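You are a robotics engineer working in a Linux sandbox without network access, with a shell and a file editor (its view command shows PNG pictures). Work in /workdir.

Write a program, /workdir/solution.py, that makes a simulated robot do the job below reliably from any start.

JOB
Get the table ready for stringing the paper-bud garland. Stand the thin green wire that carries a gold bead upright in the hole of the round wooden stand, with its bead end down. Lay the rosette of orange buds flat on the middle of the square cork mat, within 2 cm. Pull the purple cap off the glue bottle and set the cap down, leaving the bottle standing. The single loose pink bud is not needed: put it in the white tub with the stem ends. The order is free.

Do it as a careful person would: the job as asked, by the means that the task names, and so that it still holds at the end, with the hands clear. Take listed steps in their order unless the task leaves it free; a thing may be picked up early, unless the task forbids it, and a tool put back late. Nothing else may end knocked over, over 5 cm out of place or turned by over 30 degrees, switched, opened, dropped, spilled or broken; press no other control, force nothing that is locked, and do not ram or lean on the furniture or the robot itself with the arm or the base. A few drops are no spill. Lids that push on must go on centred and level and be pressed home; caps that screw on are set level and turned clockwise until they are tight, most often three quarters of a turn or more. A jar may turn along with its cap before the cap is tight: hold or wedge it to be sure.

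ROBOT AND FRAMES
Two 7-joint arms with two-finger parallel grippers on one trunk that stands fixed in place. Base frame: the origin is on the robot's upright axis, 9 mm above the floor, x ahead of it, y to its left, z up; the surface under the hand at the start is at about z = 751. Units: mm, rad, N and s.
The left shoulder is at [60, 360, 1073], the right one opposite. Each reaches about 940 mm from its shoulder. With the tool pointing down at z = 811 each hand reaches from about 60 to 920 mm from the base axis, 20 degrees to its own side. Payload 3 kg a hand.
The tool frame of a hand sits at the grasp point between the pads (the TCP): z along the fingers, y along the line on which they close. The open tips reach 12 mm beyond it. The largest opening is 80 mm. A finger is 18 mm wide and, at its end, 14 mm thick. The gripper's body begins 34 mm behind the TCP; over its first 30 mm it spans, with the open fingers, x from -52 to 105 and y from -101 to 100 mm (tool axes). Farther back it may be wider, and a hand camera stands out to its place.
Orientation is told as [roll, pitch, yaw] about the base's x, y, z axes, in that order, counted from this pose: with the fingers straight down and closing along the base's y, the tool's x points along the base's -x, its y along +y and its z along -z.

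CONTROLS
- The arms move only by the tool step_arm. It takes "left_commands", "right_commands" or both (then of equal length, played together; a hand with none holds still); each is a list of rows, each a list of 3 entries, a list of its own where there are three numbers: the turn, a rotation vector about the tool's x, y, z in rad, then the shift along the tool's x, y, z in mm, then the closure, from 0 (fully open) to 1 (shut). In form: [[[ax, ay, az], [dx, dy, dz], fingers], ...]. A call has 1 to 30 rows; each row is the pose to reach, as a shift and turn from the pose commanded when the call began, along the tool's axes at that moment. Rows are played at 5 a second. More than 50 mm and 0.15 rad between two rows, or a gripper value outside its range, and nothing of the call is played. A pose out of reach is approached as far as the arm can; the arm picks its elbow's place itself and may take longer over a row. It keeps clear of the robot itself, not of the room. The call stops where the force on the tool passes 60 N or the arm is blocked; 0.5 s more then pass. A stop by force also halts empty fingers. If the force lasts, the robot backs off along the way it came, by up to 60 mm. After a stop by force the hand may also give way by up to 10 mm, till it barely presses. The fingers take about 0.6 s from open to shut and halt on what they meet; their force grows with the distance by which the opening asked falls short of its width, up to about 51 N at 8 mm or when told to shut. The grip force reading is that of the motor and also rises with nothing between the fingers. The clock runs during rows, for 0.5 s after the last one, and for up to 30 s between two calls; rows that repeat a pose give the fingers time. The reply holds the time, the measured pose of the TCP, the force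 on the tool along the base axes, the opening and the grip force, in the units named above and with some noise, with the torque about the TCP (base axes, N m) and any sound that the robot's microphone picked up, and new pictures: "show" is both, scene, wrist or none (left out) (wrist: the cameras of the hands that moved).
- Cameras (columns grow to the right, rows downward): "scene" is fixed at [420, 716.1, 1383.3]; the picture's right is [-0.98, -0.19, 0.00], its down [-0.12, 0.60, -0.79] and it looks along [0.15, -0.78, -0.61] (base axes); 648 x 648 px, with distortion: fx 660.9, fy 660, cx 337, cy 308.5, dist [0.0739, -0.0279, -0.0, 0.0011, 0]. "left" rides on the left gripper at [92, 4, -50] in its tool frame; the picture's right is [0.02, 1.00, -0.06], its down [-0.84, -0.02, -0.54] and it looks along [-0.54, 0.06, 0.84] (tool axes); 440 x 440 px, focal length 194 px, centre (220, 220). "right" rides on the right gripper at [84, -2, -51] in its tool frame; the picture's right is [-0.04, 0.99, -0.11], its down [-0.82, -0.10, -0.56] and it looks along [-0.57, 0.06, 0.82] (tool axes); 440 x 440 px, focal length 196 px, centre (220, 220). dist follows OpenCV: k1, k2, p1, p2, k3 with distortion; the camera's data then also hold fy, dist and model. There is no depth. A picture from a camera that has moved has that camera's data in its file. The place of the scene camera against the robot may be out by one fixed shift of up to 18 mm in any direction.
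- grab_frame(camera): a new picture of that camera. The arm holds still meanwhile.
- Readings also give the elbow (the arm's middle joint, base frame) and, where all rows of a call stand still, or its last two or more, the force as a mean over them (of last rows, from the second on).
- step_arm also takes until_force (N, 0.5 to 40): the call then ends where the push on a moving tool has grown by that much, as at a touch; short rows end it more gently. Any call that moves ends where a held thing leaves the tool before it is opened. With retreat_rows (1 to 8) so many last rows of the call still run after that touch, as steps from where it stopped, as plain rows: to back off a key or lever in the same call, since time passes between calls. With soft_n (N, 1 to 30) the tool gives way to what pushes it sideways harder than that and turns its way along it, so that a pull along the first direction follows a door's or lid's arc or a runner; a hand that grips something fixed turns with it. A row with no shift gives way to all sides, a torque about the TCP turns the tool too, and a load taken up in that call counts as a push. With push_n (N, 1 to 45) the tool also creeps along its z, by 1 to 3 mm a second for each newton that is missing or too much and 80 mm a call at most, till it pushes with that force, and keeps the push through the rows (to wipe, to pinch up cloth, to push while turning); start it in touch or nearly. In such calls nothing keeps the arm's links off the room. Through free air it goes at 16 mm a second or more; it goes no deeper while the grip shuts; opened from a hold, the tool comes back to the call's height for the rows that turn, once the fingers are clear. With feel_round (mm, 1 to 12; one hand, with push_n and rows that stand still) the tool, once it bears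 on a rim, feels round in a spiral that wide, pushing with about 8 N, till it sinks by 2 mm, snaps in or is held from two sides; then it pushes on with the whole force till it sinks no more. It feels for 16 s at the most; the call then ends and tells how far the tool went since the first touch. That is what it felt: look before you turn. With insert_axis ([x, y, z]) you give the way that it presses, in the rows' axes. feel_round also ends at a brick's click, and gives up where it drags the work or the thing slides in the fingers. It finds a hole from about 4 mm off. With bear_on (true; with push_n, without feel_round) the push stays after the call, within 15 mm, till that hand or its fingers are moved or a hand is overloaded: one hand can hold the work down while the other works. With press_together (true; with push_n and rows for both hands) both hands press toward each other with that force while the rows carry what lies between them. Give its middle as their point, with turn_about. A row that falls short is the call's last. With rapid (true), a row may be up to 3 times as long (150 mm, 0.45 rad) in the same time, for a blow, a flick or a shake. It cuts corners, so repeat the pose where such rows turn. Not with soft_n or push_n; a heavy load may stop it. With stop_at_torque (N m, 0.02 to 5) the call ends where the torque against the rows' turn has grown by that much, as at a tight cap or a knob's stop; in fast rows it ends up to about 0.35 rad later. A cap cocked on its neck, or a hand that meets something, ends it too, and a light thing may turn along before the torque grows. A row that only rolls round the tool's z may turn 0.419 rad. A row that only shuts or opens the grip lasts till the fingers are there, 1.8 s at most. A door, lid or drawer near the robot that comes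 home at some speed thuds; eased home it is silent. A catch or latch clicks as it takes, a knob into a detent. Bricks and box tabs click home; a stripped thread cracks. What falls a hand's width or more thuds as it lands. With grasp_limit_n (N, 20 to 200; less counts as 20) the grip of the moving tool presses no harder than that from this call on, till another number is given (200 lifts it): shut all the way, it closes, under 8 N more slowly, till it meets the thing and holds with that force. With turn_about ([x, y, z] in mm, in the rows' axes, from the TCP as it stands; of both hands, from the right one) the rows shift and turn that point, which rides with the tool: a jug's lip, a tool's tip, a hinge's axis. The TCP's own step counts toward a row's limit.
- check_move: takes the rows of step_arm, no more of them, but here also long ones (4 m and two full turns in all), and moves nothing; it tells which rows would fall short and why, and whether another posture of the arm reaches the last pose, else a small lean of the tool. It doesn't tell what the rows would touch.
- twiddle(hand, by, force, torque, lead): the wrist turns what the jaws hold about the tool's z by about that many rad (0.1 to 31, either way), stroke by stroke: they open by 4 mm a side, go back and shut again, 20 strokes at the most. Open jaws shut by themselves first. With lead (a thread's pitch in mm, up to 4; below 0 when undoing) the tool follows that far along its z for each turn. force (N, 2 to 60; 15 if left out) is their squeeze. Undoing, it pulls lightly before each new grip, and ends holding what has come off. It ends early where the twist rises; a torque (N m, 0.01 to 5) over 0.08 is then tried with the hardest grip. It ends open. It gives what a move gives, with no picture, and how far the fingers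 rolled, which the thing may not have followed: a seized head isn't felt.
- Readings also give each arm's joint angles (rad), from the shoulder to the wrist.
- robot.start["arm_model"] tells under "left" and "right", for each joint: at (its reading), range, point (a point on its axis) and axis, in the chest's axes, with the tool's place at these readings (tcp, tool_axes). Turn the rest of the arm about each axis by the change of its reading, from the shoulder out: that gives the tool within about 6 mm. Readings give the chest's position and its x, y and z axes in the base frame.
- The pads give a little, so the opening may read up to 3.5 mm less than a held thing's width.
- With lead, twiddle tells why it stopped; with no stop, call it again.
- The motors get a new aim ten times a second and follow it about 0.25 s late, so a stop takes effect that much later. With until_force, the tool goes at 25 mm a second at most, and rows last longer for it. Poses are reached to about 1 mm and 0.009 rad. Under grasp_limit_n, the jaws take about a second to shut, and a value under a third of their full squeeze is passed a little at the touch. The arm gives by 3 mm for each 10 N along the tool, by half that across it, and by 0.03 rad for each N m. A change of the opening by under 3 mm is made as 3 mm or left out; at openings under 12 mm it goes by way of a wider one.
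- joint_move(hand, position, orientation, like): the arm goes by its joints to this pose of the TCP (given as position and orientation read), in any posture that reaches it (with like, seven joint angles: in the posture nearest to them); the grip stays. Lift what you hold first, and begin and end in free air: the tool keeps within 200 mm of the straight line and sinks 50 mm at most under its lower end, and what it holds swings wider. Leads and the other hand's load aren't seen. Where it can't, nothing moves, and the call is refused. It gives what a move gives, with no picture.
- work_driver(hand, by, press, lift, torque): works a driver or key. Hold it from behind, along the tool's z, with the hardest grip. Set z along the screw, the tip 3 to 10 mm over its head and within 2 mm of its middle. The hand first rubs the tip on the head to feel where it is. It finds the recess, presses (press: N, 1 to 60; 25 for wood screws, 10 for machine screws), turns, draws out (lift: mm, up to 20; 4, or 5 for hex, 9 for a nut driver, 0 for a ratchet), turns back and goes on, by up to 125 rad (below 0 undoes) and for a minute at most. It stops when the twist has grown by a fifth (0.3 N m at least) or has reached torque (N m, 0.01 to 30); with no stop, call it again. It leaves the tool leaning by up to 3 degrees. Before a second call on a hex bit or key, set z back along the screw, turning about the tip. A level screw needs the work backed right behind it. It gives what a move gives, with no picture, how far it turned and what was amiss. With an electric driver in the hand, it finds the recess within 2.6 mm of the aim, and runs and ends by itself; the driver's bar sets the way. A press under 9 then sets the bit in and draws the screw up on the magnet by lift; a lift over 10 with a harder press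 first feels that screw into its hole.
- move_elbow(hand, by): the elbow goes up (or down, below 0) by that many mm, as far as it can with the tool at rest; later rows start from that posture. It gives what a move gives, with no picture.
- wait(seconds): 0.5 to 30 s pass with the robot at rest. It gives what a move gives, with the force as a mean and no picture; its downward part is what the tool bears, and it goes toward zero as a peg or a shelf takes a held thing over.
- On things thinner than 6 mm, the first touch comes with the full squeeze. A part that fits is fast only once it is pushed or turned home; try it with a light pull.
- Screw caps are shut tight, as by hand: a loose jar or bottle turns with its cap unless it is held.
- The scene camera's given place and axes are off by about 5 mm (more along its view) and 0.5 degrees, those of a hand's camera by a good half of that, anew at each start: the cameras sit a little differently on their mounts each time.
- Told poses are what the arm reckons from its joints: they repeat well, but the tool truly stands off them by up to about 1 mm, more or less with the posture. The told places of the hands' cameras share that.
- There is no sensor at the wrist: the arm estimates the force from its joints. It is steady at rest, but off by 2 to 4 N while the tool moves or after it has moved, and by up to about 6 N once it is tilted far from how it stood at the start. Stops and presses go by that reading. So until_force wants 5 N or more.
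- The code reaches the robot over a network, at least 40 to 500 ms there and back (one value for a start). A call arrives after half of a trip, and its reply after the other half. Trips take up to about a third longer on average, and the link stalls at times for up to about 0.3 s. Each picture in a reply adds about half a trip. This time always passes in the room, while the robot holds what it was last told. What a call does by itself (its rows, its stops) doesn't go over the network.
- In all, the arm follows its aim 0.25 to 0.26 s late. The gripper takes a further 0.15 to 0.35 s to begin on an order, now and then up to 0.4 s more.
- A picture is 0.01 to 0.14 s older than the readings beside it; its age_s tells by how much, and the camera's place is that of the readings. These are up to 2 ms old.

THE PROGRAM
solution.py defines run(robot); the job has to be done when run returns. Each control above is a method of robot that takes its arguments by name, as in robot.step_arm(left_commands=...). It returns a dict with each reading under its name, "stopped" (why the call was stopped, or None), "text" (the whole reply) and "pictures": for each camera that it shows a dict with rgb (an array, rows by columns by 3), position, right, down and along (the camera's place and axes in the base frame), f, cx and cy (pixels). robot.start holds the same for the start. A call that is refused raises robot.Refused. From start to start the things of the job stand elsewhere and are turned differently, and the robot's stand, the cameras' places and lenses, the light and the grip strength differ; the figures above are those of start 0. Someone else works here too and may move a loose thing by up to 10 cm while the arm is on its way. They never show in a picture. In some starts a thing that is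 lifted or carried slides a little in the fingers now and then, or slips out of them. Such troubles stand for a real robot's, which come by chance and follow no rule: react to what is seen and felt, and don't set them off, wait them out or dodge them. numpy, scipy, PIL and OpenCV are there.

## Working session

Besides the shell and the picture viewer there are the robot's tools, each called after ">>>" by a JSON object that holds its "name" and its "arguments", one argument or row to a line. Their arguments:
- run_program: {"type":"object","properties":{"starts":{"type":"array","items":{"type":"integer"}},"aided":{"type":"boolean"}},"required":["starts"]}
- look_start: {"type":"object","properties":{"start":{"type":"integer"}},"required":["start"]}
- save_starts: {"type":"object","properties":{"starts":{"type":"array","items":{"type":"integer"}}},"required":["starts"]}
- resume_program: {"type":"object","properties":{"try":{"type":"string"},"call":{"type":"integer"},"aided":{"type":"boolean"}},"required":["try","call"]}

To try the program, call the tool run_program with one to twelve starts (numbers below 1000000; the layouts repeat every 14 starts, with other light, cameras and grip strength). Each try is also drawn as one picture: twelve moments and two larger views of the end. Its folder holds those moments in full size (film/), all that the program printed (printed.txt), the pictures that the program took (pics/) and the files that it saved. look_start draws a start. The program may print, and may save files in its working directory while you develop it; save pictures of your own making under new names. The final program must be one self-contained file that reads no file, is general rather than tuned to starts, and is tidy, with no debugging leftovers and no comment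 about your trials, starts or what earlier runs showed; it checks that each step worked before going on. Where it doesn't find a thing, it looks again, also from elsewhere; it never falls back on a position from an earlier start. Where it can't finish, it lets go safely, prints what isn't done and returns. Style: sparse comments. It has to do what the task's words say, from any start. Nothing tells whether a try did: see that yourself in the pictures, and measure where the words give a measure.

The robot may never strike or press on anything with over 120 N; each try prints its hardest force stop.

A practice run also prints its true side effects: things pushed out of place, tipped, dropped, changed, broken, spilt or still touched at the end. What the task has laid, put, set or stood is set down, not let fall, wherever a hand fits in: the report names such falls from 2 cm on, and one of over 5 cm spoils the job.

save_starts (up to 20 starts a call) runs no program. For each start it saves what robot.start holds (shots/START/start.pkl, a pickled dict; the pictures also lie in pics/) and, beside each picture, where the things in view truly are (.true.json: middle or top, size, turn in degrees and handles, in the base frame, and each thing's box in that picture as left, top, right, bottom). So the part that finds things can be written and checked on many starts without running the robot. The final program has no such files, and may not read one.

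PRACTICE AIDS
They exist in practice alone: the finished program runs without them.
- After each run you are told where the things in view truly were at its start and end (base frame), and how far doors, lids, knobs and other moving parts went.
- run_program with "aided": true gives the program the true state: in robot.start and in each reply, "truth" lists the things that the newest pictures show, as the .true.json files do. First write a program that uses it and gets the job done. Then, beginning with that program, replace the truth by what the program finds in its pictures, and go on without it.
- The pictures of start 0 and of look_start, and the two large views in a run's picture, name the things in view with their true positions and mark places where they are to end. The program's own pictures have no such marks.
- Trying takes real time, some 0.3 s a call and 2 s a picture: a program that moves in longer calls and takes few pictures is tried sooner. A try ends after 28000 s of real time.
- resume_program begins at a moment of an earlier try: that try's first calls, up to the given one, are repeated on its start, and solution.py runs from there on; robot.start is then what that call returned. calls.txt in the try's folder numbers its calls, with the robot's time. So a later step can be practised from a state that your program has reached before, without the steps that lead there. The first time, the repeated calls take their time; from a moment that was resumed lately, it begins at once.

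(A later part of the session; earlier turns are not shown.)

View /workdir/view/a.png

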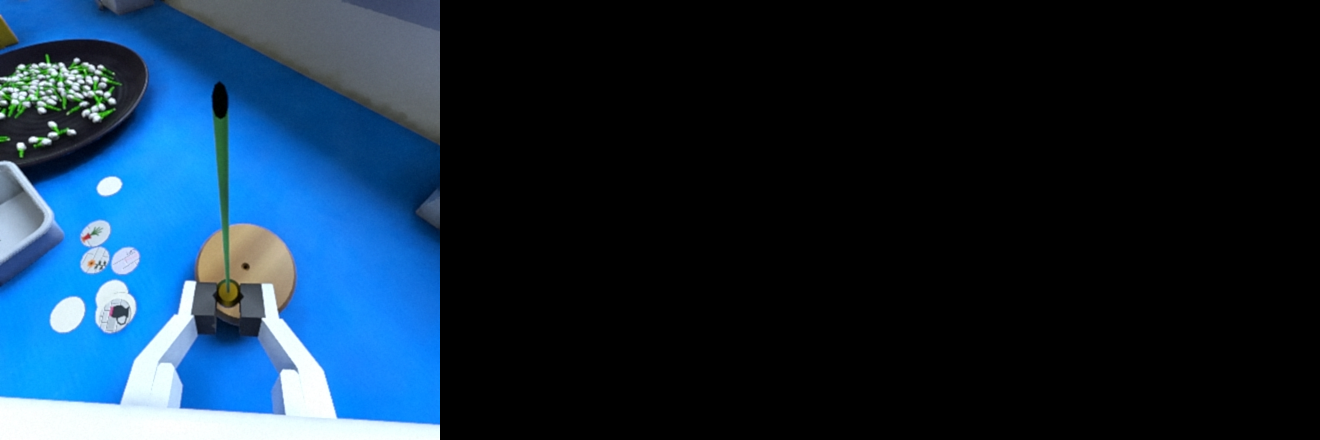

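```bash
cd /workdir; wc -l dev/src/*.py; cat dev/src/a_base.py dev/src/b_view.py
```

```text
  133 dev/src/a_base.py
  119 dev/src/b_view.py
  263 dev/src/c_find.py
  250 dev/src/d_arm.py
  188 dev/src/e_plan.py
  122 dev/src/f_scene.py
  631 dev/src/g_job.py
 1706 total
"""Gets the table ready for stringing the paper-bud garland.

Units are mm, N and degrees (joint angles: rad); places are in the base frame unless said otherwise.
"""
from collections import Counter
from dataclasses import dataclass, field, replace
from itertools import product

import cv2
import numpy as np
from scipy import ndimage
from scipy.optimize import least_squares
from scipy.spatial import cKDTree
from scipy.spatial.transform import Rotation

UP = np.array([0., 0., 1.])
FINGERS_DOWN = np.diag([-1., 1., -1.])
ROUGH_TABLE_HEIGHT = 755.
MOUNT_SPREAD = np.array([3, 3, 3, .005, .005, .005])

# Nominal shapes; a profile lists (radius, height).
MAT_SIDE, MAT_TOP = 100, 6
STAND_RADIUS, STAND_TOP = 35, 28
TUB_SIZE, TUB_TOP, TUB_FLOOR = (102, 145), 32, 3
ROSETTE_RADIUS, ROSETTE_TOP = 26.5, 8
BUD_RADIUS = 3.5
WIRE_LENGTH, WIRE_WIDTH, WIRE_STUB, WIRE_SLOPE = 140, 1.33, 26, .046
BEAD_RADIUS, BEAD_LENGTH = 6, 9
BOTTLE_RADIUS, BOTTLE_TOP = 19.5, 128
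BODY_PROFILE = ((17, 0), (19.5, 4), (19.5, 72), (17, 81), (11, 88))
COLLAR_PROFILE = ((10.5, 89), (10.5, 99), (6.5, 103))
CAP_PROFILE = ((6, 104), (4.2, 128))
CAP_LENGTH, CAP_RADIUS = 24, 5.5


class Trouble(Exception):
    """A step did not work out."""


class Touch(Trouble):
    """A hand met something."""


class Slip(Trouble):
    """A held thing seems to have left the fingers."""


def norm(v):
    return np.linalg.norm(v, axis=-1)


def unit(v):
    return v / np.maximum(norm(v), 1e-9)[..., None]


def ramp(x, low, high):
    return np.clip((x - low) / (high - low), 0, 1)


def turn(axis, degrees):
    return Rotation.from_euler(axis, degrees, degrees=True).as_matrix()


def heading(degrees):
    a = np.radians(degrees)
    return np.stack([np.cos(a), np.sin(a)], -1)


def bearing(v):
    return np.degrees(np.arctan2(v[..., 1], v[..., 0]))


def at(xy, z):
    xy = np.asarray(xy, float)[..., :2]
    return np.concatenate([xy, np.broadcast_to(z, xy.shape[:-1])[..., None]], -1)


def circles(radii, count=32):
    return np.multiply.outer(np.atleast_1d(radii), heading(np.arange(count) * 360 / count))


def square(half, count):
    return np.stack(np.meshgrid(*[np.linspace(-half, half, count)] * 2), -1).reshape(-1, 2)


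def lathe(profile):
    return np.vstack([at(circles(radius)[0], height) for radius, height in profile])


def slab(size, height, corner=0.):
    corners = np.array([[1, 1], [1, -1], [-1, 1], [-1, -1]]) * (np.array(size) / 2 - corner)
    return at((corners[:, None] + circles(corner, 16)).reshape(-1, 2), height)


def disc(radius):
    size = 2 * int(round(radius)) + 1
    return cv2.getStructuringElement(cv2.MORPH_ELLIPSE, (size, size))


def blobs(mask, least=1):
    """The (column, row) pixels of each connected patch."""
    count, labels, stats, _ = cv2.connectedComponentsWithStats(mask.astype(np.uint8))
    for k in range(1, count):
        x, y, w, h, area = stats[k]
        if area >= least:
            yield np.argwhere(labels[y:y + h, x:x + w] == k)[:, ::-1] + [x, y]


def sample(image, pixels):
    """Interpolated values at (column, row) places, zero outside the image."""
    pixels = np.asarray(pixels, np.float32)
    flat = pixels.reshape(-1, 2)
    padded = np.pad(flat, ((0, -len(flat) % 256), (0, 0))).reshape(-1, 256, 2)
    values = cv2.remap(image.astype(np.float32, copy=False), padded, None, cv2.INTER_LINEAR)
    return values.reshape(-1, *image.shape[2:])[:len(flat)].reshape(*pixels.shape[:-1], *image.shape[2:])


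class Grid:
    """Square cells over all the ground that the arms can get to."""

    def __init__(self, step):
        self.step, self.corner = step, np.array([60., -800.])
        self.xy = self.corner + step * np.stack(np.meshgrid(np.arange(1160 // step), np.arange(1700 // step)), -1)

    def cells(self, xy):
        return (xy[..., :2] - self.corner) / self.step

    def read(self, image, xy, *layer):
        cells = np.rint(self.cells(xy)).astype(int).clip(0, np.array(self.xy.shape[1::-1]) - 1)
        return image[(*layer, cells[..., 1], cells[..., 0])]


GRID = Grid(4)


# ---------------------------------------------------------------- pictures

class View:
    """One picture with its camera, and how much each of its pixels has of the colours that matter."""

    def __init__(self, picture, side, mount):
        self.side = side
        self.rgb = picture['rgb'].astype(np.float32)
        self.told = np.array([picture[k] for k in ('position', 'right', 'down', 'along')], float)
        self.remount(mount)
        self.focal = np.array([picture['f'], picture.get('fy', picture['f'])], float)
        self.centre = np.array([picture['cx'], picture['cy']], float) - 0.5
        self.dist = np.array(picture.get('dist', np.zeros(5)), float)
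        self.light = self.rgb.mean(2)
        r, g, b = cv2.split(self.rgb / (self.rgb.max(2, keepdims=True) + 10))
        self.blue = ramp(b - r, .3, .55) * ramp(g - r, .03, .15) * ramp(b - g, -.02, .08)
        self.solid = 1 - self.blue
        self.warm = ramp(r - b, .08, .25) * ramp(g - b, -.04, .04) * ramp(r - g, -.06, .02)
        self.purple = ramp(np.minimum(r, b) - g, .03, .14) * ramp(b - r, 0, .1) * ramp(b - g, .2, .35)
        self.violet = ramp(r - g, -.05, .04) * ramp(b - r, 0, .1) * ramp(b - g, .2, .35)
        self.pink = ramp(r - g, .06, .2) * ramp(b - g, -.08, .02) * ramp(b - r, .35, .15)
        self.green = ramp(g - r, .04, .16) * ramp(g - b, -.16, .02)
        self.gold = ramp(r - b, -.3, 0)
        self.pale = ramp(np.minimum(np.minimum(r, g), b), .45, .6)

    def remount(self, mount):
        """Corrects the camera's told pose by a shift and a turn in its own axes."""
        self.origin = self.told[0] + mount[:3] @ self.told[1:]
        self.axes = Rotation.from_rotvec(mount[3:]).as_matrix() @ self.told[1:]

    def distort(self, n):
        if not self.dist.any():
            return n
        k1, k2, p1, p2, k3 = self.dist
        x, y = n[..., 0], n[..., 1]
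        r = np.minimum(x * x + y * y, 1.)
        tangent = np.stack([2 * p1 * x * y + p2 * (r + 2 * x * x), p1 * (r + 2 * y * y) + 2 * p2 * x * y], -1)
        return n * (1 + r * (k1 + r * (k2 + r * k3)))[..., None] + tangent

    def project(self, points):
        c = (points - self.origin) @ self.axes.T
        pixels = self.distort(np.clip(c[..., :2] / np.maximum(c[..., 2:], 1.), -3, 3)) * self.focal + self.centre
        return np.where(c[..., 2:] > 1, pixels, -99.)

    def ray(self, pixels):
        n = goal = (np.asarray(pixels, float) - self.centre) / self.focal
        for _ in range(4 * self.dist.any()):
            n = n + goal - self.distort(n)
        return unit(at(n, 1.) @ self.axes)

    def on_plane(self, pixels, z):
        ray = self.ray(pixels)
        return (self.origin + ray * ((z - self.origin[2]) / np.minimum(ray[..., 2], -1e-3))[..., None])[..., :2]

    def read(self, image, points):
        return sample(image, self.project(points))

    def framed(self, pixels):
        return ((pixels > 0) & (pixels < np.array(self.light.shape[::-1]) - 1)).all(-1)

    def pixel_size(self, point):
        return max((point - self.origin) @ self.axes[2], 1.) / self.focal[0]

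    def spots(self, image, z, least, most):
        """The middle pixel and all pixels of each patch of that colour whose area, at that height, is in bounds."""
        for pixels in blobs(image > .4, 2):
            weights = image[pixels[:, 1], pixels[:, 0]]
            middle = np.average(pixels, 0, weights)
            point = at(self.on_plane(middle, z), z)
            area = weights.sum() * self.pixel_size(point) ** 2 * (self.ray(middle) @ self.axes[2])
            if 200 < norm(point[:2]) < 1100 and least < area < most:
                yield middle, pixels

    def islands(self, z, least, most):
        """Middles of the things on the blue cloth whose half width is within the bounds."""
        cover = cv2.medianBlur((self.read(self.blue, at(GRID.xy, z)) < .5).astype(np.uint8), 3)
        width = cv2.distanceTransform(cover, cv2.DIST_L2, 5) * GRID.step
        peaks = (width >= cv2.dilate(width, disc(4)) - 2) & (width > least) & (width < most)
        return [GRID.corner + GRID.step * cells.mean(0) for cells in blobs(peaks)]

    def edges(self, points, image, reach, count=56):
        """Looks for the edge of a colour round the outline of a convex body: normals, distances, how clean."""
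        hull = cv2.convexHull(self.project(points).astype(np.float32))[:, 0].astype(float)
        sides = np.roll(hull, -1, 0) - hull
        run = np.r_[0, np.cumsum(norm(sides))]
        marks = (np.arange(count) + .5) * run[-1] / count
        k = np.clip(np.searchsorted(run, marks) - 1, 0, len(hull) - 1)
        outline = hull[k] + unit(sides[k]) * (marks - run[k])[:, None]
        normals = unit(sides[k])[:, ::-1] * [1, -1]
        pixels = outline[:, None] + normals[:, None] * np.linspace(-reach, reach, 15)[:, None]
        values = sample(image, pixels)
        clean = (values[:, :2].mean(1) - values[:, -2:].mean(1) > .6) & self.framed(pixels).all(1)
        return normals, (outline * normals).sum(1) + (values.mean(1) - .5) * 2 * reach * 15 / 14, clean

    def fit(self, parts, xy, z, yaw=None, reaches=(14, 8, 4, 3)):
        """Fits convex parts, each with its colour, to the picture: place, yaw and the share of outline matched."""
        def placed(points, guess):
            return points @ turn('z', guess[2]).T + at(guess[:2], z)

        def misfit(guess):
            return np.concatenate([(self.project(placed(points, guess)) @ normals.T).max(0) + guess[3] - distances
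                                   for (points, _), (normals, distances, _) in zip(parts, found)])

        guess = np.array([*xy, yaw or 0., 0.])
        size = self.pixel_size(at(xy, z))
        for reach in reaches:
            found = [self.edges(placed(points, guess), image, max(2.5, min(reach, np.ptp(points[:, 0]) / 3) / size))
                     for points, image in parts]
            clean = np.concatenate([part[2] for part in found])
            if clean.mean() < .2:
                return guess[:2], guess[2], 0.
            stiffness = np.array([.02, .02, 9. if yaw is None else .02, 1.5])
            start = guess * [1, 1, 1, 0]
            guess = least_squares(lambda g: np.r_[misfit(g)[clean], (g - start) * stiffness], guess,
                                  loss='soft_l1', f_scale=.7, max_nfev=6).x
        matched = clean & (abs(misfit(guess)) < 1 + .8 / size)
        return guess[:2], guess[2], matched.mean() * ramp(abs(guess[3]), 2.5 + 2 / size, 1.2 + 1.5 / size)
```

```bash
cd /workdir; cat dev/src/c_find.py
```

```text
# ---------------------------------------------------------------- finding the things

@dataclass
class Thing:
    kind: str
    xy: np.ndarray
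    yaw: float = 0.
    base: float = 0.
    score: float = 1.
    lying: bool = False
    view: View = field(default=None, repr=False)

    def covers(self, xy, size):
        return (abs((xy - self.xy) @ turn('z', self.yaw)[:2, :2]) < np.divide(size, 2)).all(-1)


def bed(view, xy, known):
    """The height and the colour of what a small thing would lie on at that place."""
    if 'tub' in known and known['tub'].covers(xy, np.subtract(TUB_SIZE, 8)):
        return TUB_FLOOR, np.maximum(view.pale, view.blue)
    if 'mat' in known and known['mat'].covers(xy, MAT_SIDE + 6):
        return MAT_TOP, np.maximum(view.warm, view.blue)
    return 0, view.blue


def corner_yaw(view, xy, z, folds, radius):
    cover = view.read(view.solid, at(xy + circles(radius + np.array([-4, 0, 4]), 72), z)).mean(0)
    return -np.degrees(np.angle(np.fft.fft(cover)[folds])) / folds


def last_known(kind, known):
    return [(known[kind].xy, known[kind].yaw)] if kind in known else []


def find_mat(view, table, known):
    shape, z = np.vstack([slab((MAT_SIDE, MAT_SIDE), height) for height in (0, MAT_TOP)]), table + MAT_TOP
    guesses = [(xy, corner_yaw(view, xy, z, 4, 58) + 45) for xy in view.islands(z, 40, 62)]
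    for xy, yaw in guesses + last_known('mat', known):
        if view.read(view.warm, at(xy + circles((33, 40)), z)).mean() > .45:
            xy, yaw, score = view.fit([(shape, view.solid)], xy, table, yaw)
            yield Thing('mat', xy, yaw, 0, score)


def find_tub(view, table, known):
    shape, z = np.vstack([slab(TUB_SIZE, TUB_TOP, 12), slab(np.subtract(TUB_SIZE, 22), 0, 12)]), table + TUB_TOP
    guesses = [(xy, corner_yaw(view, xy, z, 2, 66) + 90) for xy in view.islands(z - 8, 42, 74)]
    for xy, yaw in guesses + last_known('tub', known):
        if view.read(view.pale, at(xy + circles((15, 25, 35)), z)).mean() > .5:
            xy, yaw, score = view.fit([(shape, view.solid)], xy, table, yaw, (18, 14, 8, 4, 3))
            yield Thing('tub', xy, yaw, 0, score)


def find_stand(view, table, known):
    shape = lathe(((STAND_RADIUS, 0), (STAND_RADIUS, STAND_TOP)))
    for xy in view.islands(table + STAND_TOP / 2, 28, 48) + [xy for xy, _ in last_known('stand', known)]:
        xy, _, score = view.fit([(shape, view.solid)], xy, table)
        top = at(xy + circles((10, 16, 22, 28)), table + STAND_TOP)
        light = view.read(view.light, top)
        plain = np.mean(abs(light - np.median(light)) < .25 * np.median(light))
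        yield Thing('stand', xy, 0, 0, score * ramp(plain, .4, .8) * (.7 + .3 * view.read(view.warm, top).mean()))


def find_bottle(view, table, known):
    for top, height in ((COLLAR_PROFILE + CAP_PROFILE, 103), (COLLAR_PROFILE, 96)):
        parts = [(lathe(BODY_PROFILE), view.solid), (lathe(top), view.purple)]
        for middle, _ in view.spots(view.purple, table + height, 100, 1200):
            xy, _, score = view.fit(parts, view.on_plane(middle, table + height), table, reaches=(8, 5, 3))
            yield Thing('bottle', xy, 0, 0, score)


def likeness(outline, pixels):
    """How well two convex shapes in a picture cover each other, whatever their place and size."""
    hulls = []
    for points in (outline, (pixels[:, None] + circles(.4, 4)).reshape(-1, 2)):
        hull = cv2.convexHull(points.astype(np.float32))
        area, x, y = (cv2.moments(hull)[k] + 1e-6 for k in ('m00', 'm10', 'm01'))
        hulls.append(((hull - [x / area, y / area]) * 100 / np.sqrt(area)).astype(np.float32))
    return cv2.intersectConvexConvex(*hulls)[0] / 100 ** 2


def find_cap(view, table, known):
    """A cap that is off its bottle; if it lies, the yaw points toward its open end."""
    shape = lathe(CAP_PROFILE) - (BOTTLE_TOP - CAP_LENGTH / 2) * UP
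    for middle, pixels in view.spots(view.violet, table + CAP_RADIUS, 50, 420):
        colour = ramp(sample(view.purple, pixels).mean(), .05, .25)
        base, ground = bed(view, view.on_plane(middle, table + CAP_RADIUS), known)
        if 'bottle' in known:
            axis = at(known['bottle'].xy, table) + np.outer(np.arange(0, BOTTLE_TOP, 8), UP) - view.origin
            if norm(np.cross(axis, view.ray(middle))).min() < BOTTLE_RADIUS + 2:
                continue
        for lying, height, yaws in ((False, CAP_LENGTH / 2, [0]), (True, CAP_RADIUS, range(0, 360, 5))):
            z = table + base + height
            xy = view.on_plane(middle, z)
            fit, yaw = max((likeness(view.project(shape @ turn('y', 90 * lying) @ turn('z', -yaw) + at(xy, z)), pixels),
                            yaw) for yaw in yaws)
            fit += .04 * (lying == ('cap' in known and known['cap'].lying))
            around = view.read(ground, at(xy + circles((18, 22)), z)).mean()
            yield Thing('cap', xy, yaw, base, colour * ramp(around, .1, .6) * ramp(fit, .5, 1), lying)


def rosette_on_cloth(view, xy, z):
    """Goes by the ring of orange heads round the dark stems: place, yaw, score."""
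    for span in (7, 1.6):
        places = xy + square(span, 9)
        red, _, blue = view.read(view.rgb, at(places[:, None, None] + circles((11, 14, 17, 21, 23, 25), 64), z)).T
        rings = (red - blue)[:, 3:].mean(1) - (red + blue)[:, :3].mean(1)
        waves = np.fft.fft(rings, axis=0)[8] / 64
        best = abs(waves).argmax()
        xy = places[best]
    yaw = -np.degrees(np.angle(waves[best])) / 8
    orange = view.read(view.warm, at(xy + np.multiply.outer((21.5, 23.5), heading(yaw + np.arange(8) * 45)), z))
    even = abs(waves[best]) / (rings[:, best].std() + 5)
    return xy, yaw, ramp(orange.mean(), .15, .5) * ramp(even, .2, .5)


def rosette_on_cork(view, xy, z):
    """Goes by the green star, as the heads hardly show on cork: place, yaw, score."""
    greenness = (view.rgb[..., 1] - view.rgb[..., 0]) / (view.rgb[..., :2].sum(2) + 10)
    radii = np.sqrt(np.linspace(2, 21 ** 2, 16))
    for _ in range(4):
        patch = xy + circles(radii, 64)
        star = view.read(greenness, at(patch, z)) - np.median(view.read(greenness, at(xy + circles((28, 31)), z)))
        xy = np.average(patch.reshape(-1, 2), 0, star.clip(1e-6).ravel())
    yaw = -np.degrees(np.angle(np.fft.fft(star[radii > 9].mean(0))[8])) / 8
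    cork = view.read(view.warm, at(xy + circles((24, 27)), z)).mean()
    return xy, yaw, ramp(star[radii < 15].mean(), .03, .09) * ramp(cork, .6, .9)


def find_rosette(view, table, known):
    """The yaw points along one of its eight buds."""
    green = cv2.GaussianBlur(view.read(view.green, at(GRID.xy, table + 6)), (0, 0), 9 / GRID.step)
    for cells in blobs((green >= cv2.dilate(green, disc(5))) & (green > .05)):
        middle = GRID.corner + GRID.step * cells.mean(0)
        base, ground = bed(view, middle, known)
        z = table + base + ROSETTE_TOP / 2
        if view.read(ground, at(middle + circles((34, 38)), z)).mean() < .3:
            continue
        for reader in (rosette_on_cloth, rosette_on_cork)[:1 + (base == MAT_TOP)]:
            xy, yaw, score = reader(view, middle, z)
            around = view.read(ground, at(xy + circles((32, 36)), z)).mean()
            yield Thing('rosette', xy, yaw, base, score * ramp(around, .3, .7))


def apart_from_rosette(xy, known):
    return 'rosette' not in known or norm(xy - known['rosette'].xy) > ROSETTE_RADIUS + 6


def find_bud(view, table, known):
    """The place is that of the head, the yaw points along the stem."""
    yaws = np.arange(0, 360, 4.)
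    for middle, _ in view.spots(view.pink, table + BUD_RADIUS, 8, 160):
        base, ground = bed(view, view.on_plane(middle, table + BUD_RADIUS), known)
        z = table + base + BUD_RADIUS
        xy = view.on_plane(middle, z)
        colours = view.read(view.rgb, at(xy + circles((1, 9, 11, 13, 15, 17, 19, 21), len(yaws)), z))
        red, green, blue = colours.transpose(2, 0, 1) / (colours.max(-1) + 10)
        magenta, stem = (red + blue) / 2 - green, (green - np.maximum(red, blue))[1:].mean(0)
        head = magenta[0].mean() - np.percentile(magenta[1], 85)
        stem -= np.maximum(np.roll(stem, 8), np.roll(stem, -8))
        yaw = bearing(np.maximum(stem - .6 * stem.max(), 0) @ heading(yaws))
        around = view.read(ground, at(xy + circles((11, 15, 20)), z)).mean()
        score = ramp(head, .04, .14) * ramp(stem.max(), .04, .12) * ramp(around, .5, .8)
        score *= ramp(view.read(view.warm, at(xy + circles((.5, 2)), z)).mean(), .7, .3)
        yield Thing('bud', xy, yaw, base, score * apart_from_rosette(xy, known))


def find_wire(view, table, known):
    """The place is that of the bead, the yaw points from the far end toward it."""
    z, yaws = table + BEAD_RADIUS, np.arange(0, 360, .5)
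    run = np.arange(WIRE_STUB + 4, WIRE_LENGTH - WIRE_STUB - 6, 2.)
    heights = z - run[:, None] * WIRE_SLOPE
    for middle, _ in view.spots(view.gold, z, 20, 200):
        xy = view.on_plane(middle, z)
        line, side = xy - circles(run, len(yaws)), heading(yaws + 90) * (1.5 + 1.7 * view.pixel_size(at(xy, z)))
        left, centre, right = (view.read(view.rgb[..., 2], at(line + k * side, heights)) for k in (-1, 0, 1))
        dips = np.clip((np.minimum(left, right) - centre) / (centre + 40), -.1, .15).mean(0)
        dips = ndimage.gaussian_filter1d(dips - np.median(dips), 1, mode='wrap')
        best = dips.argmax()
        around = view.read(view.blue, at(xy + circles((11, 15)), z)).mean()
        along = view.read(view.blue, at(line[:16, best] + [[side[best]], [-side[best]]], z)).mean()
        shine = view.read(view.warm, at(xy + circles((1, 3)), z)).mean()
        score = ramp(dips[best], .008, .035) * ramp(around, .5, .85) * ramp(along, .4, .8) * ramp(shine, 0, .2)
        yield Thing('wire', xy, yaws[best], 0, score * apart_from_rosette(xy, known))


def find_hole(view, table, stand):
    """The place of the dark spot with wood all round it in the middle of the stand, or None."""
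    places = stand.xy + square(8, 65)
    red = view.read(view.rgb[..., 0], at(places[:, None, None] + circles((.5, 1.2, 4.5), 12), table + STAND_TOP))
    dark = 1 - red[:, :2].mean((1, 2)) / (np.percentile(red[:, 2], 20, axis=1) + 1)
    if dark.max() < .2:
        return None
    return np.average(places, 0, (dark - .7 * dark.max()).clip(0) * (norm(places - places[dark.argmax()]) < 3))


def find_held_wire(view, bead, way):
    """The tip of the wire in the fingers and the way toward it, or None; bead and way say what is expected.

    The long end runs up the picture, and its width tells how close to the camera it passes.
    """
    red, green, blue = cv2.split(view.rgb)
    root = bead - BEAD_LENGTH / 2 * way
    column, row = view.project(root)

    def pixels(start, slope, rise):
        return np.stack(np.broadcast_arrays(start + slope * rise, row - rise), -1)

    starts, slopes = column + np.arange(-10, 10, .5), np.arange(-.7, .7, .007)
    cover = sample(view.green, pixels(starts[:, None, None], slopes[:, None], np.arange(20, row - 4, 4))).mean(-1)
    i, k = np.unravel_index(cover.argmax(), cover.shape)
    if cover[i, k] < .7:
        return None
    start, slope, rises = starts[i], slopes[k], np.arange(row / 3, row - 4)
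    contrast = cv2.Sobel(green - (red + blue) / 2, cv2.CV_32F, 1, 0)
    for _ in range(2):
        starts, slopes = start + np.arange(-3, 3, .1), slope + np.arange(-.16, .16, .0005)
        ridge = sample(green - np.maximum(red, blue), pixels(starts[:, None], slope, np.arange(15, 45))).mean(1)
        start = starts[ndimage.gaussian_filter1d(ridge, 10, mode='nearest').argmax()]
        sides = [(start + 1.4 * side, slopes[sample(-side * contrast, pixels(start + 1.4 * side, slopes[:, None], rises))
                                             .mean(1).argmax()]) for side in (-1, 1)]
        slope = (sides[0][1] + sides[1][1]) / 2

    left, right, middle = (view.ray(pixels(*line, .75 * row)) for line in (*sides, (start, slope)))
    width = norm(unit(np.cross(left, way)) - unit(np.cross(right, way)))
    upper = view.origin + middle * WIRE_WIDTH / max(width, .01) / norm(np.cross(middle, way))
    rays = view.ray(pixels(start, slope, np.arange(-16, 16, .25)))
    roots = view.origin + rays * (((root - view.origin) @ way) / (rays @ way))[:, None]
    across = np.linalg.svd(way[None])[2][1:]
    face, rim = view.read(np.log(red + 20), roots[:, None, None] + circles((3.1, 5)) @ across).mean(2).T
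    root = roots[np.argmax(face - rim)]
    way = unit(root - upper)
    return root + (WIRE_STUB + BEAD_LENGTH / 2) * way, way


def shows_wire_standing(view, table, stand):
    slopes = at(square(.16, 65), 1.)
    lines = at(stand.xy, table + STAND_TOP) + slopes[:, None, None] * np.linspace(76, 108, 32).reshape(4, -1, 1)
    return view.read(view.green, lines).mean(2).min(1).max() > .6


@dataclass
class Kind:
    finder: callable
    outline: np.ndarray
    height: int
    margin: int = 2
    symmetry: int = 0
    middle: float = None


KINDS = {
    'mat': Kind(find_mat, slab((MAT_SIDE, MAT_SIDE), 0)[:, :2], MAT_TOP + 1, symmetry=90, middle=MAT_TOP / 2),
    'tub': Kind(find_tub, slab(TUB_SIZE, 0, 12)[:, :2], TUB_TOP + 2, symmetry=180),
    'stand': Kind(find_stand, circles(STAND_RADIUS)[0], STAND_TOP + 2, middle=STAND_TOP / 2),
    'bottle': Kind(find_bottle, circles(BOTTLE_RADIUS)[0], BOTTLE_TOP + 8, margin=8),
    'rosette': Kind(find_rosette, circles(ROSETTE_RADIUS)[0], 15, symmetry=45, middle=ROSETTE_TOP / 2),
    'bud': Kind(find_bud, np.array([[-3., 0], [26, 0]]), 9, margin=5, symmetry=360, middle=BUD_RADIUS),
    'wire': Kind(find_wire, np.array([[WIRE_STUB, 0.], [WIRE_STUB - WIRE_LENGTH, 0]]), 13, 6, 360, BEAD_RADIUS),
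    'cap': Kind(find_cap, circles(10)[0], CAP_LENGTH + 2),
    'standing wire': Kind(None, circles(8)[0], WIRE_LENGTH + 20, margin=8),
}
```

```bash
cd /workdir; cat dev/src/d_arm.py dev/src/e_plan.py
```

```text
# ---------------------------------------------------------------- the arms

@dataclass
class Pose:
    """One pose of a tool, or an array of them."""
    position: np.ndarray
    axes: np.ndarray

    def __getitem__(self, index):
        return Pose(self.position[index], self.axes[index])

    def moved(self, shift):
        return Pose(self.position + shift, self.axes)

    def raised(self, by):
        return self.moved(by * UP)

    def backed(self, by):
        return self.moved(-by * self.axes[..., 2])

    def turned(self, rotation, about):
        return Pose(about + rotation @ (self.position - about), rotation @ self.axes)

    def place(self, points):
        return self.position[..., None, :] + points @ np.swapaxes(self.axes, -1, -2)

    def local(self, points):
        return (points - self.position) @ self.axes

    def rotation_to(self, other):
        """Rotation vectors in this pose's own axes."""
        return Rotation.from_matrix(np.swapaxes(self.axes, -1, -2) @ other.axes).as_rotvec()


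def tool(position, yaw=0., lean=0., spin=0.):
    """The fingers point down, leaning toward the yaw; without spin the camera is on the lower side."""
    return Pose(np.array(position, float), turn('z', yaw) @ turn('y', -lean) @ FINGERS_DOWN @ turn('z', spin))


def stack(poses):
    poses = [stack(pose) if isinstance(pose, (list, tuple)) else pose for pose in poses]
    return Pose(np.array([pose.position for pose in poses]), np.array([pose.axes for pose in poses]))


def box(*spans):
    ticks = [np.linspace(low, high, int(np.ceil((high - low) / 23)) + 1) for low, high in spans]
    return np.stack(np.meshgrid(*ticks), -1).reshape(-1, 3)


def finger_points(opening):
    finger = box((-9, 9), (opening / 2, opening / 2 + 14), (-34, 12))
    return np.vstack([finger, finger * [1, -1, 1]])


HAND_POINTS = np.vstack([box((-23, 23), (-101, 101), (-100, -36)), box((-32, 32), (-40, 40), (-105, -85)),
                         box((-52, -52), (-16, 16), (-74, -44)), box((62, 62), (-62, 62), (-145, -125)),
                         box((78, 98), (-18, 18), (-90, -47)), box((112, 112), (-18, 18), (-90, -58)),
                         box((45, 70), (-12, 12), (-115, -85))])
BALL = np.vstack([-UP, UP, *[at(circles(np.cos(a), 8)[0], np.sin(a)) for a in (-.8, 0, .8)]])
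# Balls that make up the forearm: toward the elbow, to the inner side, radius.
FOREARM = np.array([[0, 78, 60], [0, 40, 60], [0, 0, 56], [70, 92, 40], [120, 85, 40], [180, 50, 54], [230, 0, 62]])
HOME_JOINTS = np.array([0, .3, 0, 2, 0, 1, 0])
SEEDS = np.array([[0, .5, 0, 2, roll, .8, spin] for roll in (-1.5, 0, 1.5) for spin in (-2.6, -.8, 1)])


class Chain:
    """The kinematics of one arm, for many postures at a time."""

    def __init__(self, model, chest):
        self.rest = np.array(model['at'])
        self.low, self.high = np.array(model['range']).T
        self.points = chest.place(np.array(model['point']))
        self.hinges = unit(np.array(model['axis']) @ chest.axes.T)
        axes = Rotation.from_matrix(chest.axes @ np.array(model['tool_axes']).T).as_matrix()
        self.tool = Pose(chest.place(np.array([model['tcp']]))[0], axes)
        self.shoulder = self.points[0]

    def forward(self, joints):
        """The tool's poses, and a point and the direction of each joint's axis."""
        rotation, shift = np.tile(np.eye(3), (len(joints), 1, 1)), np.zeros((len(joints), 3))
        points, hinges = [], []
        for point, hinge, angle in zip(self.points, self.hinges, (joints - self.rest).T[..., None, None]):
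            points.append(rotation @ point + shift)
            hinges.append(rotation @ hinge)
            cross = np.cross(np.eye(3), hinge)
            rotation = rotation @ (np.eye(3) + np.sin(angle) * cross + (1 - np.cos(angle)) * cross @ cross)
            shift = points[-1] - rotation @ point
        pose = Pose(rotation @ self.tool.position + shift, rotation @ self.tool.axes)
        return pose, np.stack(points, 1), np.stack(hinges, 1)

    def inverse(self, goal, joints, steps=50):
        """Damped least squares, elbow up and off the joint limits: the postures and whether they get there."""
        for left in range(steps, -1, -1):
            pose, points, hinges = self.forward(joints)
            twist = Rotation.from_matrix(goal.axes @ np.swapaxes(pose.axes, 1, 2)).as_rotvec()
            error = np.c_[(goal.position - pose.position) / 300, twist]
            if not left:
                return joints, norm(error) < .004
            lever = np.concatenate([np.cross(hinges, pose.position[:, None] - points) / 300, hinges], 2)
            jacobian = np.swapaxes(lever, 1, 2)
            solver = lever @ np.linalg.inv(jacobian @ lever + (.02 if left > 15 else .002) * np.eye(6))
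            pull = .6 * (np.maximum(self.low + .35 - joints, 0) - np.maximum(joints - self.high + .35, 0))
            pull[:, 2] -= .15 * joints[:, 2]
            pull *= left > 10
            step = (solver @ (error[..., None] - jacobian @ pull[..., None]))[..., 0] + pull
            step /= np.maximum(1, abs(step).max(1, keepdims=True) / .35)
            joints = np.clip(joints + step, self.low + .03, self.high - .03)

    def solve(self, goal, seed):
        joints, reached = self.inverse(stack([goal]), seed[None])
        if not reached[0]:
            raise Trouble('a pose is out of reach')
        return joints[0]

    def strain(self, joints):
        """What speaks against a posture: joints near their limits, a stretched or swung-out elbow."""
        room = np.minimum(joints - self.low, self.high - joints)
        return 30 * (ramp(room, .45, .03) ** 2).sum(-1) + 8 * joints[..., 2] ** 2 + 10 * ramp(joints[..., 3], 1., .4)

    def link_points(self, joints):
        """Points on the wrist and on the forearm, with room for the arm's own choice of its elbow."""
        pose, points, hinges = self.forward(joints)
        along = hinges[:, 4] * np.sign(self.hinges[4] @ (self.points[3] - self.points[5]))
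        inward = hinges[:, 5] * -np.sign(self.shoulder[1])
        forearm = points[:, 5, None] + FOREARM[:, :1] * along[:, None] + FOREARM[:, 1:2] * inward[:, None]
        knuckle = (forearm[:, :1] - pose.position[:, None]) @ pose.axes
        swung = np.concatenate([pose.place(knuckle @ turn('z', angle)) for angle in (-30, 30)], 1)
        balls = (pose.place(np.outer((-135, -180, -225, -250), UP))[:, :, None] + 52 * BALL,
                 forearm[:, :, None] + FOREARM[:, 2, None, None] * BALL, swung[:, :, None] + FOREARM[0, 2] * BALL)
        return np.concatenate(balls, 1).reshape(len(joints), -1, 3)


class Link:
    """The robot, with its latest readings."""

    def __init__(self, robot):
        self.robot, self.readings = robot, robot.start

    def play(self, rows, **options):
        try:
            self.readings = self.robot.step_arm(**{arm.side + '_commands': r for arm, r in rows.items()}, **options)
        except self.robot.Refused as refusal:
            raise Trouble(f'a move was refused: {refusal}') from None
        return self.readings['stopped']


class Arm:
    def __init__(self, link, side):
        self.link, self.side = link, side
        self.outward = 1 if side == 'left' else -1
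        chest = Pose(np.array(link.readings['chest position']), np.array(link.readings['chest axes']).T)
        self.chain = Chain(link.readings['arm_model'][side], chest)
        self.opening = 80.
        self.load = self.parked_neighbour = None

    def reading(self, name):
        return np.array(self.link.readings[f'{self.side}_{name}'], float)

    @property
    def pose(self):
        axes = Rotation.from_euler('xyz', self.reading('orientation')).as_matrix() @ FINGERS_DOWN
        return Pose(self.reading('position'), axes)

    @property
    def joints(self):
        return self.reading('joint angles')

    @property
    def gap(self):
        return float(self.reading('finger_gap'))

    def outline(self):
        return np.vstack([self.pose.place(HAND_POINTS), self.chain.link_points(self.joints[None])[0]])

    def row(self, rotation=(0., 0., 0.), shift=(0., 0., 0.), opening=None):
        return [[*map(float, rotation)], [*map(float, shift)], 1 - (opening or self.opening) / 80]

    def line(self, goal, pace, count=1):
        rotation, shift = self.pose.rotation_to(goal), self.pose.local(goal.position)
        count = int(np.ceil(max(count, norm(shift) / pace, norm(rotation) / .13)))
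        return [self.row(rotation * k / count, shift * k / count) for k in range(1, count + 1)]

    def play(self, rows, **options):
        stopped = self.link.play({self: rows}, **options)
        if stopped:
            kind = Touch if 'as much as was asked' in stopped else Slip if 'left the tool' in stopped else Trouble
            raise kind(f'the {self.side} hand {stopped.split(";")[0]}')

    def move(self, goal, pace=40, **options):
        """Goes straight to the pose."""
        while len(rows := self.line(goal, pace)) > 29:
            before = self.pose.position
            self.play(rows[:29], **options)
            if norm(self.pose.position - before) < pace:
                raise Trouble(f'the {self.side} hand is stuck')
        self.play(rows + rows[-1:], **options)
        if norm(self.pose.position - goal.position) > 2.5:
            self.play(self.line(goal, pace)[:30], **options)
        if norm(self.pose.position - goal.position) > 6 or norm(self.pose.rotation_to(goal)) > .06:
            raise Trouble(f'the {self.side} hand fell short of a pose')

    def settle(self, goal):
        """Goes to the pose as exactly as the arm can; it makes no move at all for a very small step."""
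        self.move(goal.raised(2), 10)
        for height in (0, 2, 0):
            if norm((self.pose.position - goal.position)[:2]) > .4:
                self.move(goal.raised(height), 10)

    def follow(self, path, pace):
        """Plays a dense path of poses, thinned out to rows."""
        steps = np.maximum(norm(np.diff(path.position, axis=0)) / pace, norm(path[:-1].rotation_to(path[1:])) / .115)
        run = np.r_[0, np.cumsum(steps)]
        count = int(np.ceil(run[-1])) + 1
        marks = np.searchsorted(run, np.linspace(0, run[-1], count + 1)[1:] - 1e-6)
        for part in np.array_split(marks, int(np.ceil(count / 20))):
            self.play([self.row(self.pose.rotation_to(path[k]), self.pose.local(path[k].position)) for k in part])
            if norm(self.pose.position - path[part[-1]].position) > 25:
                raise Trouble(f'the {self.side} hand fell short on its way')

    def nudge(self, shift, pace=10):
        """Shifts the tool and leaves its turn as it is."""
        count = max(1, int(np.ceil(norm(shift) / pace)))
        rows = [self.row(shift=shift @ self.pose.axes * k / count) for k in range(1, count + 1)]
        self.play(rows + rows[-1:])

    def feel(self, shift, force=5, pace=2):
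        """Shifts the tool slowly; tells whether it met something."""
        count = min(30, int(np.ceil(norm(shift) / pace)))
        rows = [self.row(shift=shift @ self.pose.axes * k / count) for k in range(1, count + 1)]
        try:
            self.play(rows, until_force=force)
        except Touch:
            return True
        return False

    def open(self, opening=80., gently=False):
        self.opening, self.load = opening, None
        self.play([self.row(opening=min(self.gap + 6, opening))] * 3 * gently + [self.row()] * 2)

    def shut(self, force, opening=0.):
        self.opening = opening
        self.play([self.row()] * 4, grasp_limit_n=force)
        return self.gap

    def pinch(self, opening):
        """Closes to a set opening on a soft thing, whose giving way may be taken for a slip."""
        self.opening = opening
        self.link.play({self: [self.row()] * 4})


# ---------------------------------------------------------------- what is in the way

LEVELS = np.array([0, 7, 14, 24, 36, 70, 110, 160, 220, 290])
SCRAP_HEIGHT, CLUTTER_HEIGHT, TALL = 4, 27, 36
SLIM = ('bud', 'wire', 'cap')


def footprint(thing, margin):
    points = KINDS[thing.kind].outline @ turn('z', thing.yaw)[:2, :2].T + thing.xy
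    points = (points[:, None] + circles(margin, 12)).reshape(-1, 2)
    return cv2.convexHull(np.rint(GRID.cells(points)).astype(np.int32))


class Ground:
    """The clutter besides the known things. Where a picture shows the cloth, the air in front of it is empty."""

    def __init__(self, views, table, things):
        self.empty = np.array([np.max([view.read(view.blue, at(GRID.xy, table + level)) for view in views], 0) > .5
                               for level in LEVELS])
        cloth = max(blobs(cv2.erode(self.empty[0].astype(np.uint8), disc(1))), key=len, default=None)
        if cloth is None:
            raise Trouble('the table is not to be seen')
        top = cv2.fillConvexPoly(np.zeros(GRID.xy.shape[:2], np.uint8), cv2.convexHull(cloth.astype(np.int32)), 1)
        self.inset = cv2.distanceTransform(top, cv2.DIST_L2, 5) * GRID.step
        patches = ndimage.label(~self.empty[0])[0]
        self.empty |= np.isin(patches, patches[top == 0]) & (self.inset < 45) & (norm(GRID.xy) < 600)
        heights = np.where(self.empty.any(0), LEVELS[self.empty.argmax(0)], CLUTTER_HEIGHT)
        self.heights = heights.clip(0, CLUTTER_HEIGHT).astype(np.uint8)
        for thing in things:
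            if thing.kind not in SLIM:
                cv2.fillConvexPoly(self.heights, footprint(thing, 14), 0)
        bulky = cv2.morphologyEx(self.heights, cv2.MORPH_OPEN, disc(5))
        for thing in things:
            cv2.fillConvexPoly(self.heights, footprint(thing, 14), 0)
        self.heights = np.maximum(self.heights, bulky)
        for columns, rows in map(np.transpose, blobs(self.heights > 0)):
            if np.median(self.heights[rows, columns]) <= 14:
                self.heights[rows, columns] = SCRAP_HEIGHT


class Obstacles:
    """A height map of the clutter and of some of the known things."""

    def __init__(self, ground, table, things):
        self.table, self.empty = table, ground.empty
        heights = ground.heights.copy()
        for thing in sorted(things, key=lambda thing: KINDS[thing.kind].height):
            kind = KINDS[thing.kind]
            cv2.fillConvexPoly(heights, footprint(thing, kind.margin), int(kind.height + thing.base))
        self.room = cv2.distanceTransform((heights == 0).astype(np.uint8), cv2.DIST_L2, 5) * GRID.step
        self.room = np.minimum(self.room, ground.inset - 30)
        self.near = cv2.dilate(heights, disc(2)).astype(float)
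        self.wide = cv2.dilate(heights, disc(7)).astype(float)

    def body_hazard(self, points):
        """A cost for each set of points; infinite where they would strike something."""
        z = points[..., 2] - self.table
        level = np.searchsorted(LEVELS, z).clip(0, len(LEVELS) - 1)
        unseen = (z > TALL) & (z < LEVELS[-1]) & ~GRID.read(self.empty, points, level)
        cost = 60 * (z < GRID.read(self.wide, points) + 12).mean(-1) + 6 * unseen.mean(-1)
        return np.where((z < GRID.read(self.near, points) + 4).any(-1), np.inf, cost)

    def tip_hazard(self, points):
        """The same for fingers and what they hold, which may come down to the table and close to low things."""
        z = points[..., 2] - self.table
        near, wide = GRID.read(self.near, points), GRID.read(self.wide, points)
        scraping = (near > 0) & (z < near)
        cost = 10 * scraping.any(-1) + 100 * scraping.mean(-1) + 6 * ((wide > 0) & (z < wide)).mean(-1)
        return np.where((scraping & (near > TALL)).any(-1) | (z < -8).any(-1), np.inf, cost)

    def hand_hazard(self, poses, tips):
        return self.body_hazard(poses.place(HAND_POINTS)) + self.tip_hazard(poses.place(tips))

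    def highest(self, start, end, radius):
        """The height of what lies along a straight way of that half width."""
        way = np.linspace(start, end, int(norm(end - start) / 6) + 2)
        return GRID.read(self.near, way[:, None, None] + circles((0, radius / 2, radius), 16)).max()


@dataclass
class Leg:
    """One arm's part in each of a number of options: the poses to go through, first to last."""
    arm: Arm
    routes: list
    obstacles: Obstacles
    opening: float
    least_bend: float = .8

    def rate(self, poses):
        """The cost and the postures for each of these routes."""
        chain, (count, length) = self.arm.chain, poses.position.shape[:2]
        index = np.repeat(np.arange(count), len(SEEDS))
        joints, reached = chain.inverse(poses[index, -1], np.tile(SEEDS, (count, 1)))
        cost, postures = np.where(reached, 0., np.inf), np.repeat(joints[:, None], length, 1)
        for k in reversed(range(length)):
            live = np.flatnonzero(np.isfinite(cost))
            if not len(live):
                break
            later = postures[live, min(k + 1, length - 1)]
            joints, reached = chain.inverse(poses[index[live], k], later, 22)
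            postures[live, k] = joints
            jump = abs(joints - later).max(1)
            reached &= joints[:, 3] > self.least_bend
            cost[live] += np.where(reached & (jump < 1.2), chain.strain(joints) / length + 8 * jump ** 2, np.inf)
            links = chain.link_points(joints)
            cost[live] += self.obstacles.body_hazard(links)
            if not k:
                body = np.concatenate([links[:, ::5], poses[index[live], k].raised(40).place(HAND_POINTS[::3])], 1)
                room = self.arm.parked_neighbour.query(body, distance_upper_bound=120)[0].min(1)
                cost[live] += np.where(room > 35, 20 * ramp(room, 120, 35), np.inf)
        cost += .7 * abs(postures[:, 0] - self.arm.joints).sum(1)
        best = cost.reshape(count, -1).argmin(1) + np.arange(count) * len(SEEDS)
        return cost[best], postures[best]


@dataclass
class Plan:
    cost: float
    option: int
    legs: tuple
    starts: list

    @property
    def arm(self):
        return self.legs[0].arm

    @property
    def route(self):
        return self.legs[0].routes[self.option]


def choose(costs, *legs):
    """The cheapest option that all the arms can go through, or None."""
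    costs = np.array(costs, float)
    if not len(costs):
        return None
    poses = [stack(leg.routes) for leg in legs]
    for leg, pose in zip(legs, poses):
        costs += leg.obstacles.hand_hazard(pose, finger_points(leg.opening)).sum(1)
        for back, reach in ((0, 941), (207, 815)):
            costs[(norm(pose.backed(back).position - leg.arm.chain.shoulder) > reach).any(1)] = np.inf
    order = [k for k in np.argsort(costs) if np.isfinite(costs[k])][:240]
    best = None
    for first in range(0, len(order), 20):
        batch = order[first:first + 20]
        if best and best.cost < costs[batch[0]] + 12:
            break
        rated = [leg.rate(pose[batch]) for leg, pose in zip(legs, poses)]
        totals = costs[batch] + sum(cost for cost, _ in rated)
        k = totals.argmin()
        if totals[k] < (best.cost if best else np.inf):
            best = Plan(totals[k], batch[k], legs, [postures[k, 0] for _, postures in rated])
    return best


def cheapest(plans):
    return min(filter(None, plans), key=lambda plan: plan.cost, default=None)


def way_round(arm, goal, obstacles, tips, other, floor):
    """A clear path to the posture, as low as may be but not under the floor's height, or None.

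    The tool turns as it would if the joints went straight to their goals, which keeps them off their limits.
    """
    chain, neighbour = arm.chain, cKDTree(other.outline())
    direct = np.linspace(arm.joints, goal, 12)
    swept = chain.forward(direct)[0]
    ends = swept[[0, -1]]
    for places in (np.linspace(*ends.position, len(direct)), swept.position):
        raised = direct
        for height in obstacles.table + floor + np.array([0, 30, 60, 90, 120, 160, 220, 300]):
            higher, reached = chain.inverse(Pose(at(places, places[:, 2].clip(height)), swept.axes), raised, 10)
            raised = np.where(reached[:, None], higher, raised)
            stops = [direct[0], *raised, goal]
            joints = np.vstack([np.linspace(a, b, int(norm(a - b) / .007) + 2) for a, b in zip(stops, stops[1:])])
            path = chain.forward(joints)[0]
            checked = np.flatnonzero(norm(path.position[:, None] - ends.position).min(1) > 15)[::4]
            if not len(checked):
                return path
            body = np.concatenate([path[checked].place(HAND_POINTS), chain.link_points(joints[checked])], 1)
            ahead = path[checked].place(tips)
            if (np.isfinite(obstacles.body_hazard(body)).all() and (obstacles.tip_hazard(ahead) < 10).all()
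                    and ahead[..., 2].min() > min(obstacles.table + 4, ends.place(tips)[..., 2].min())
                    and neighbour.query(body[:, ::3], distance_upper_bound=20)[0].min() > 20):
                return path
    return None
```

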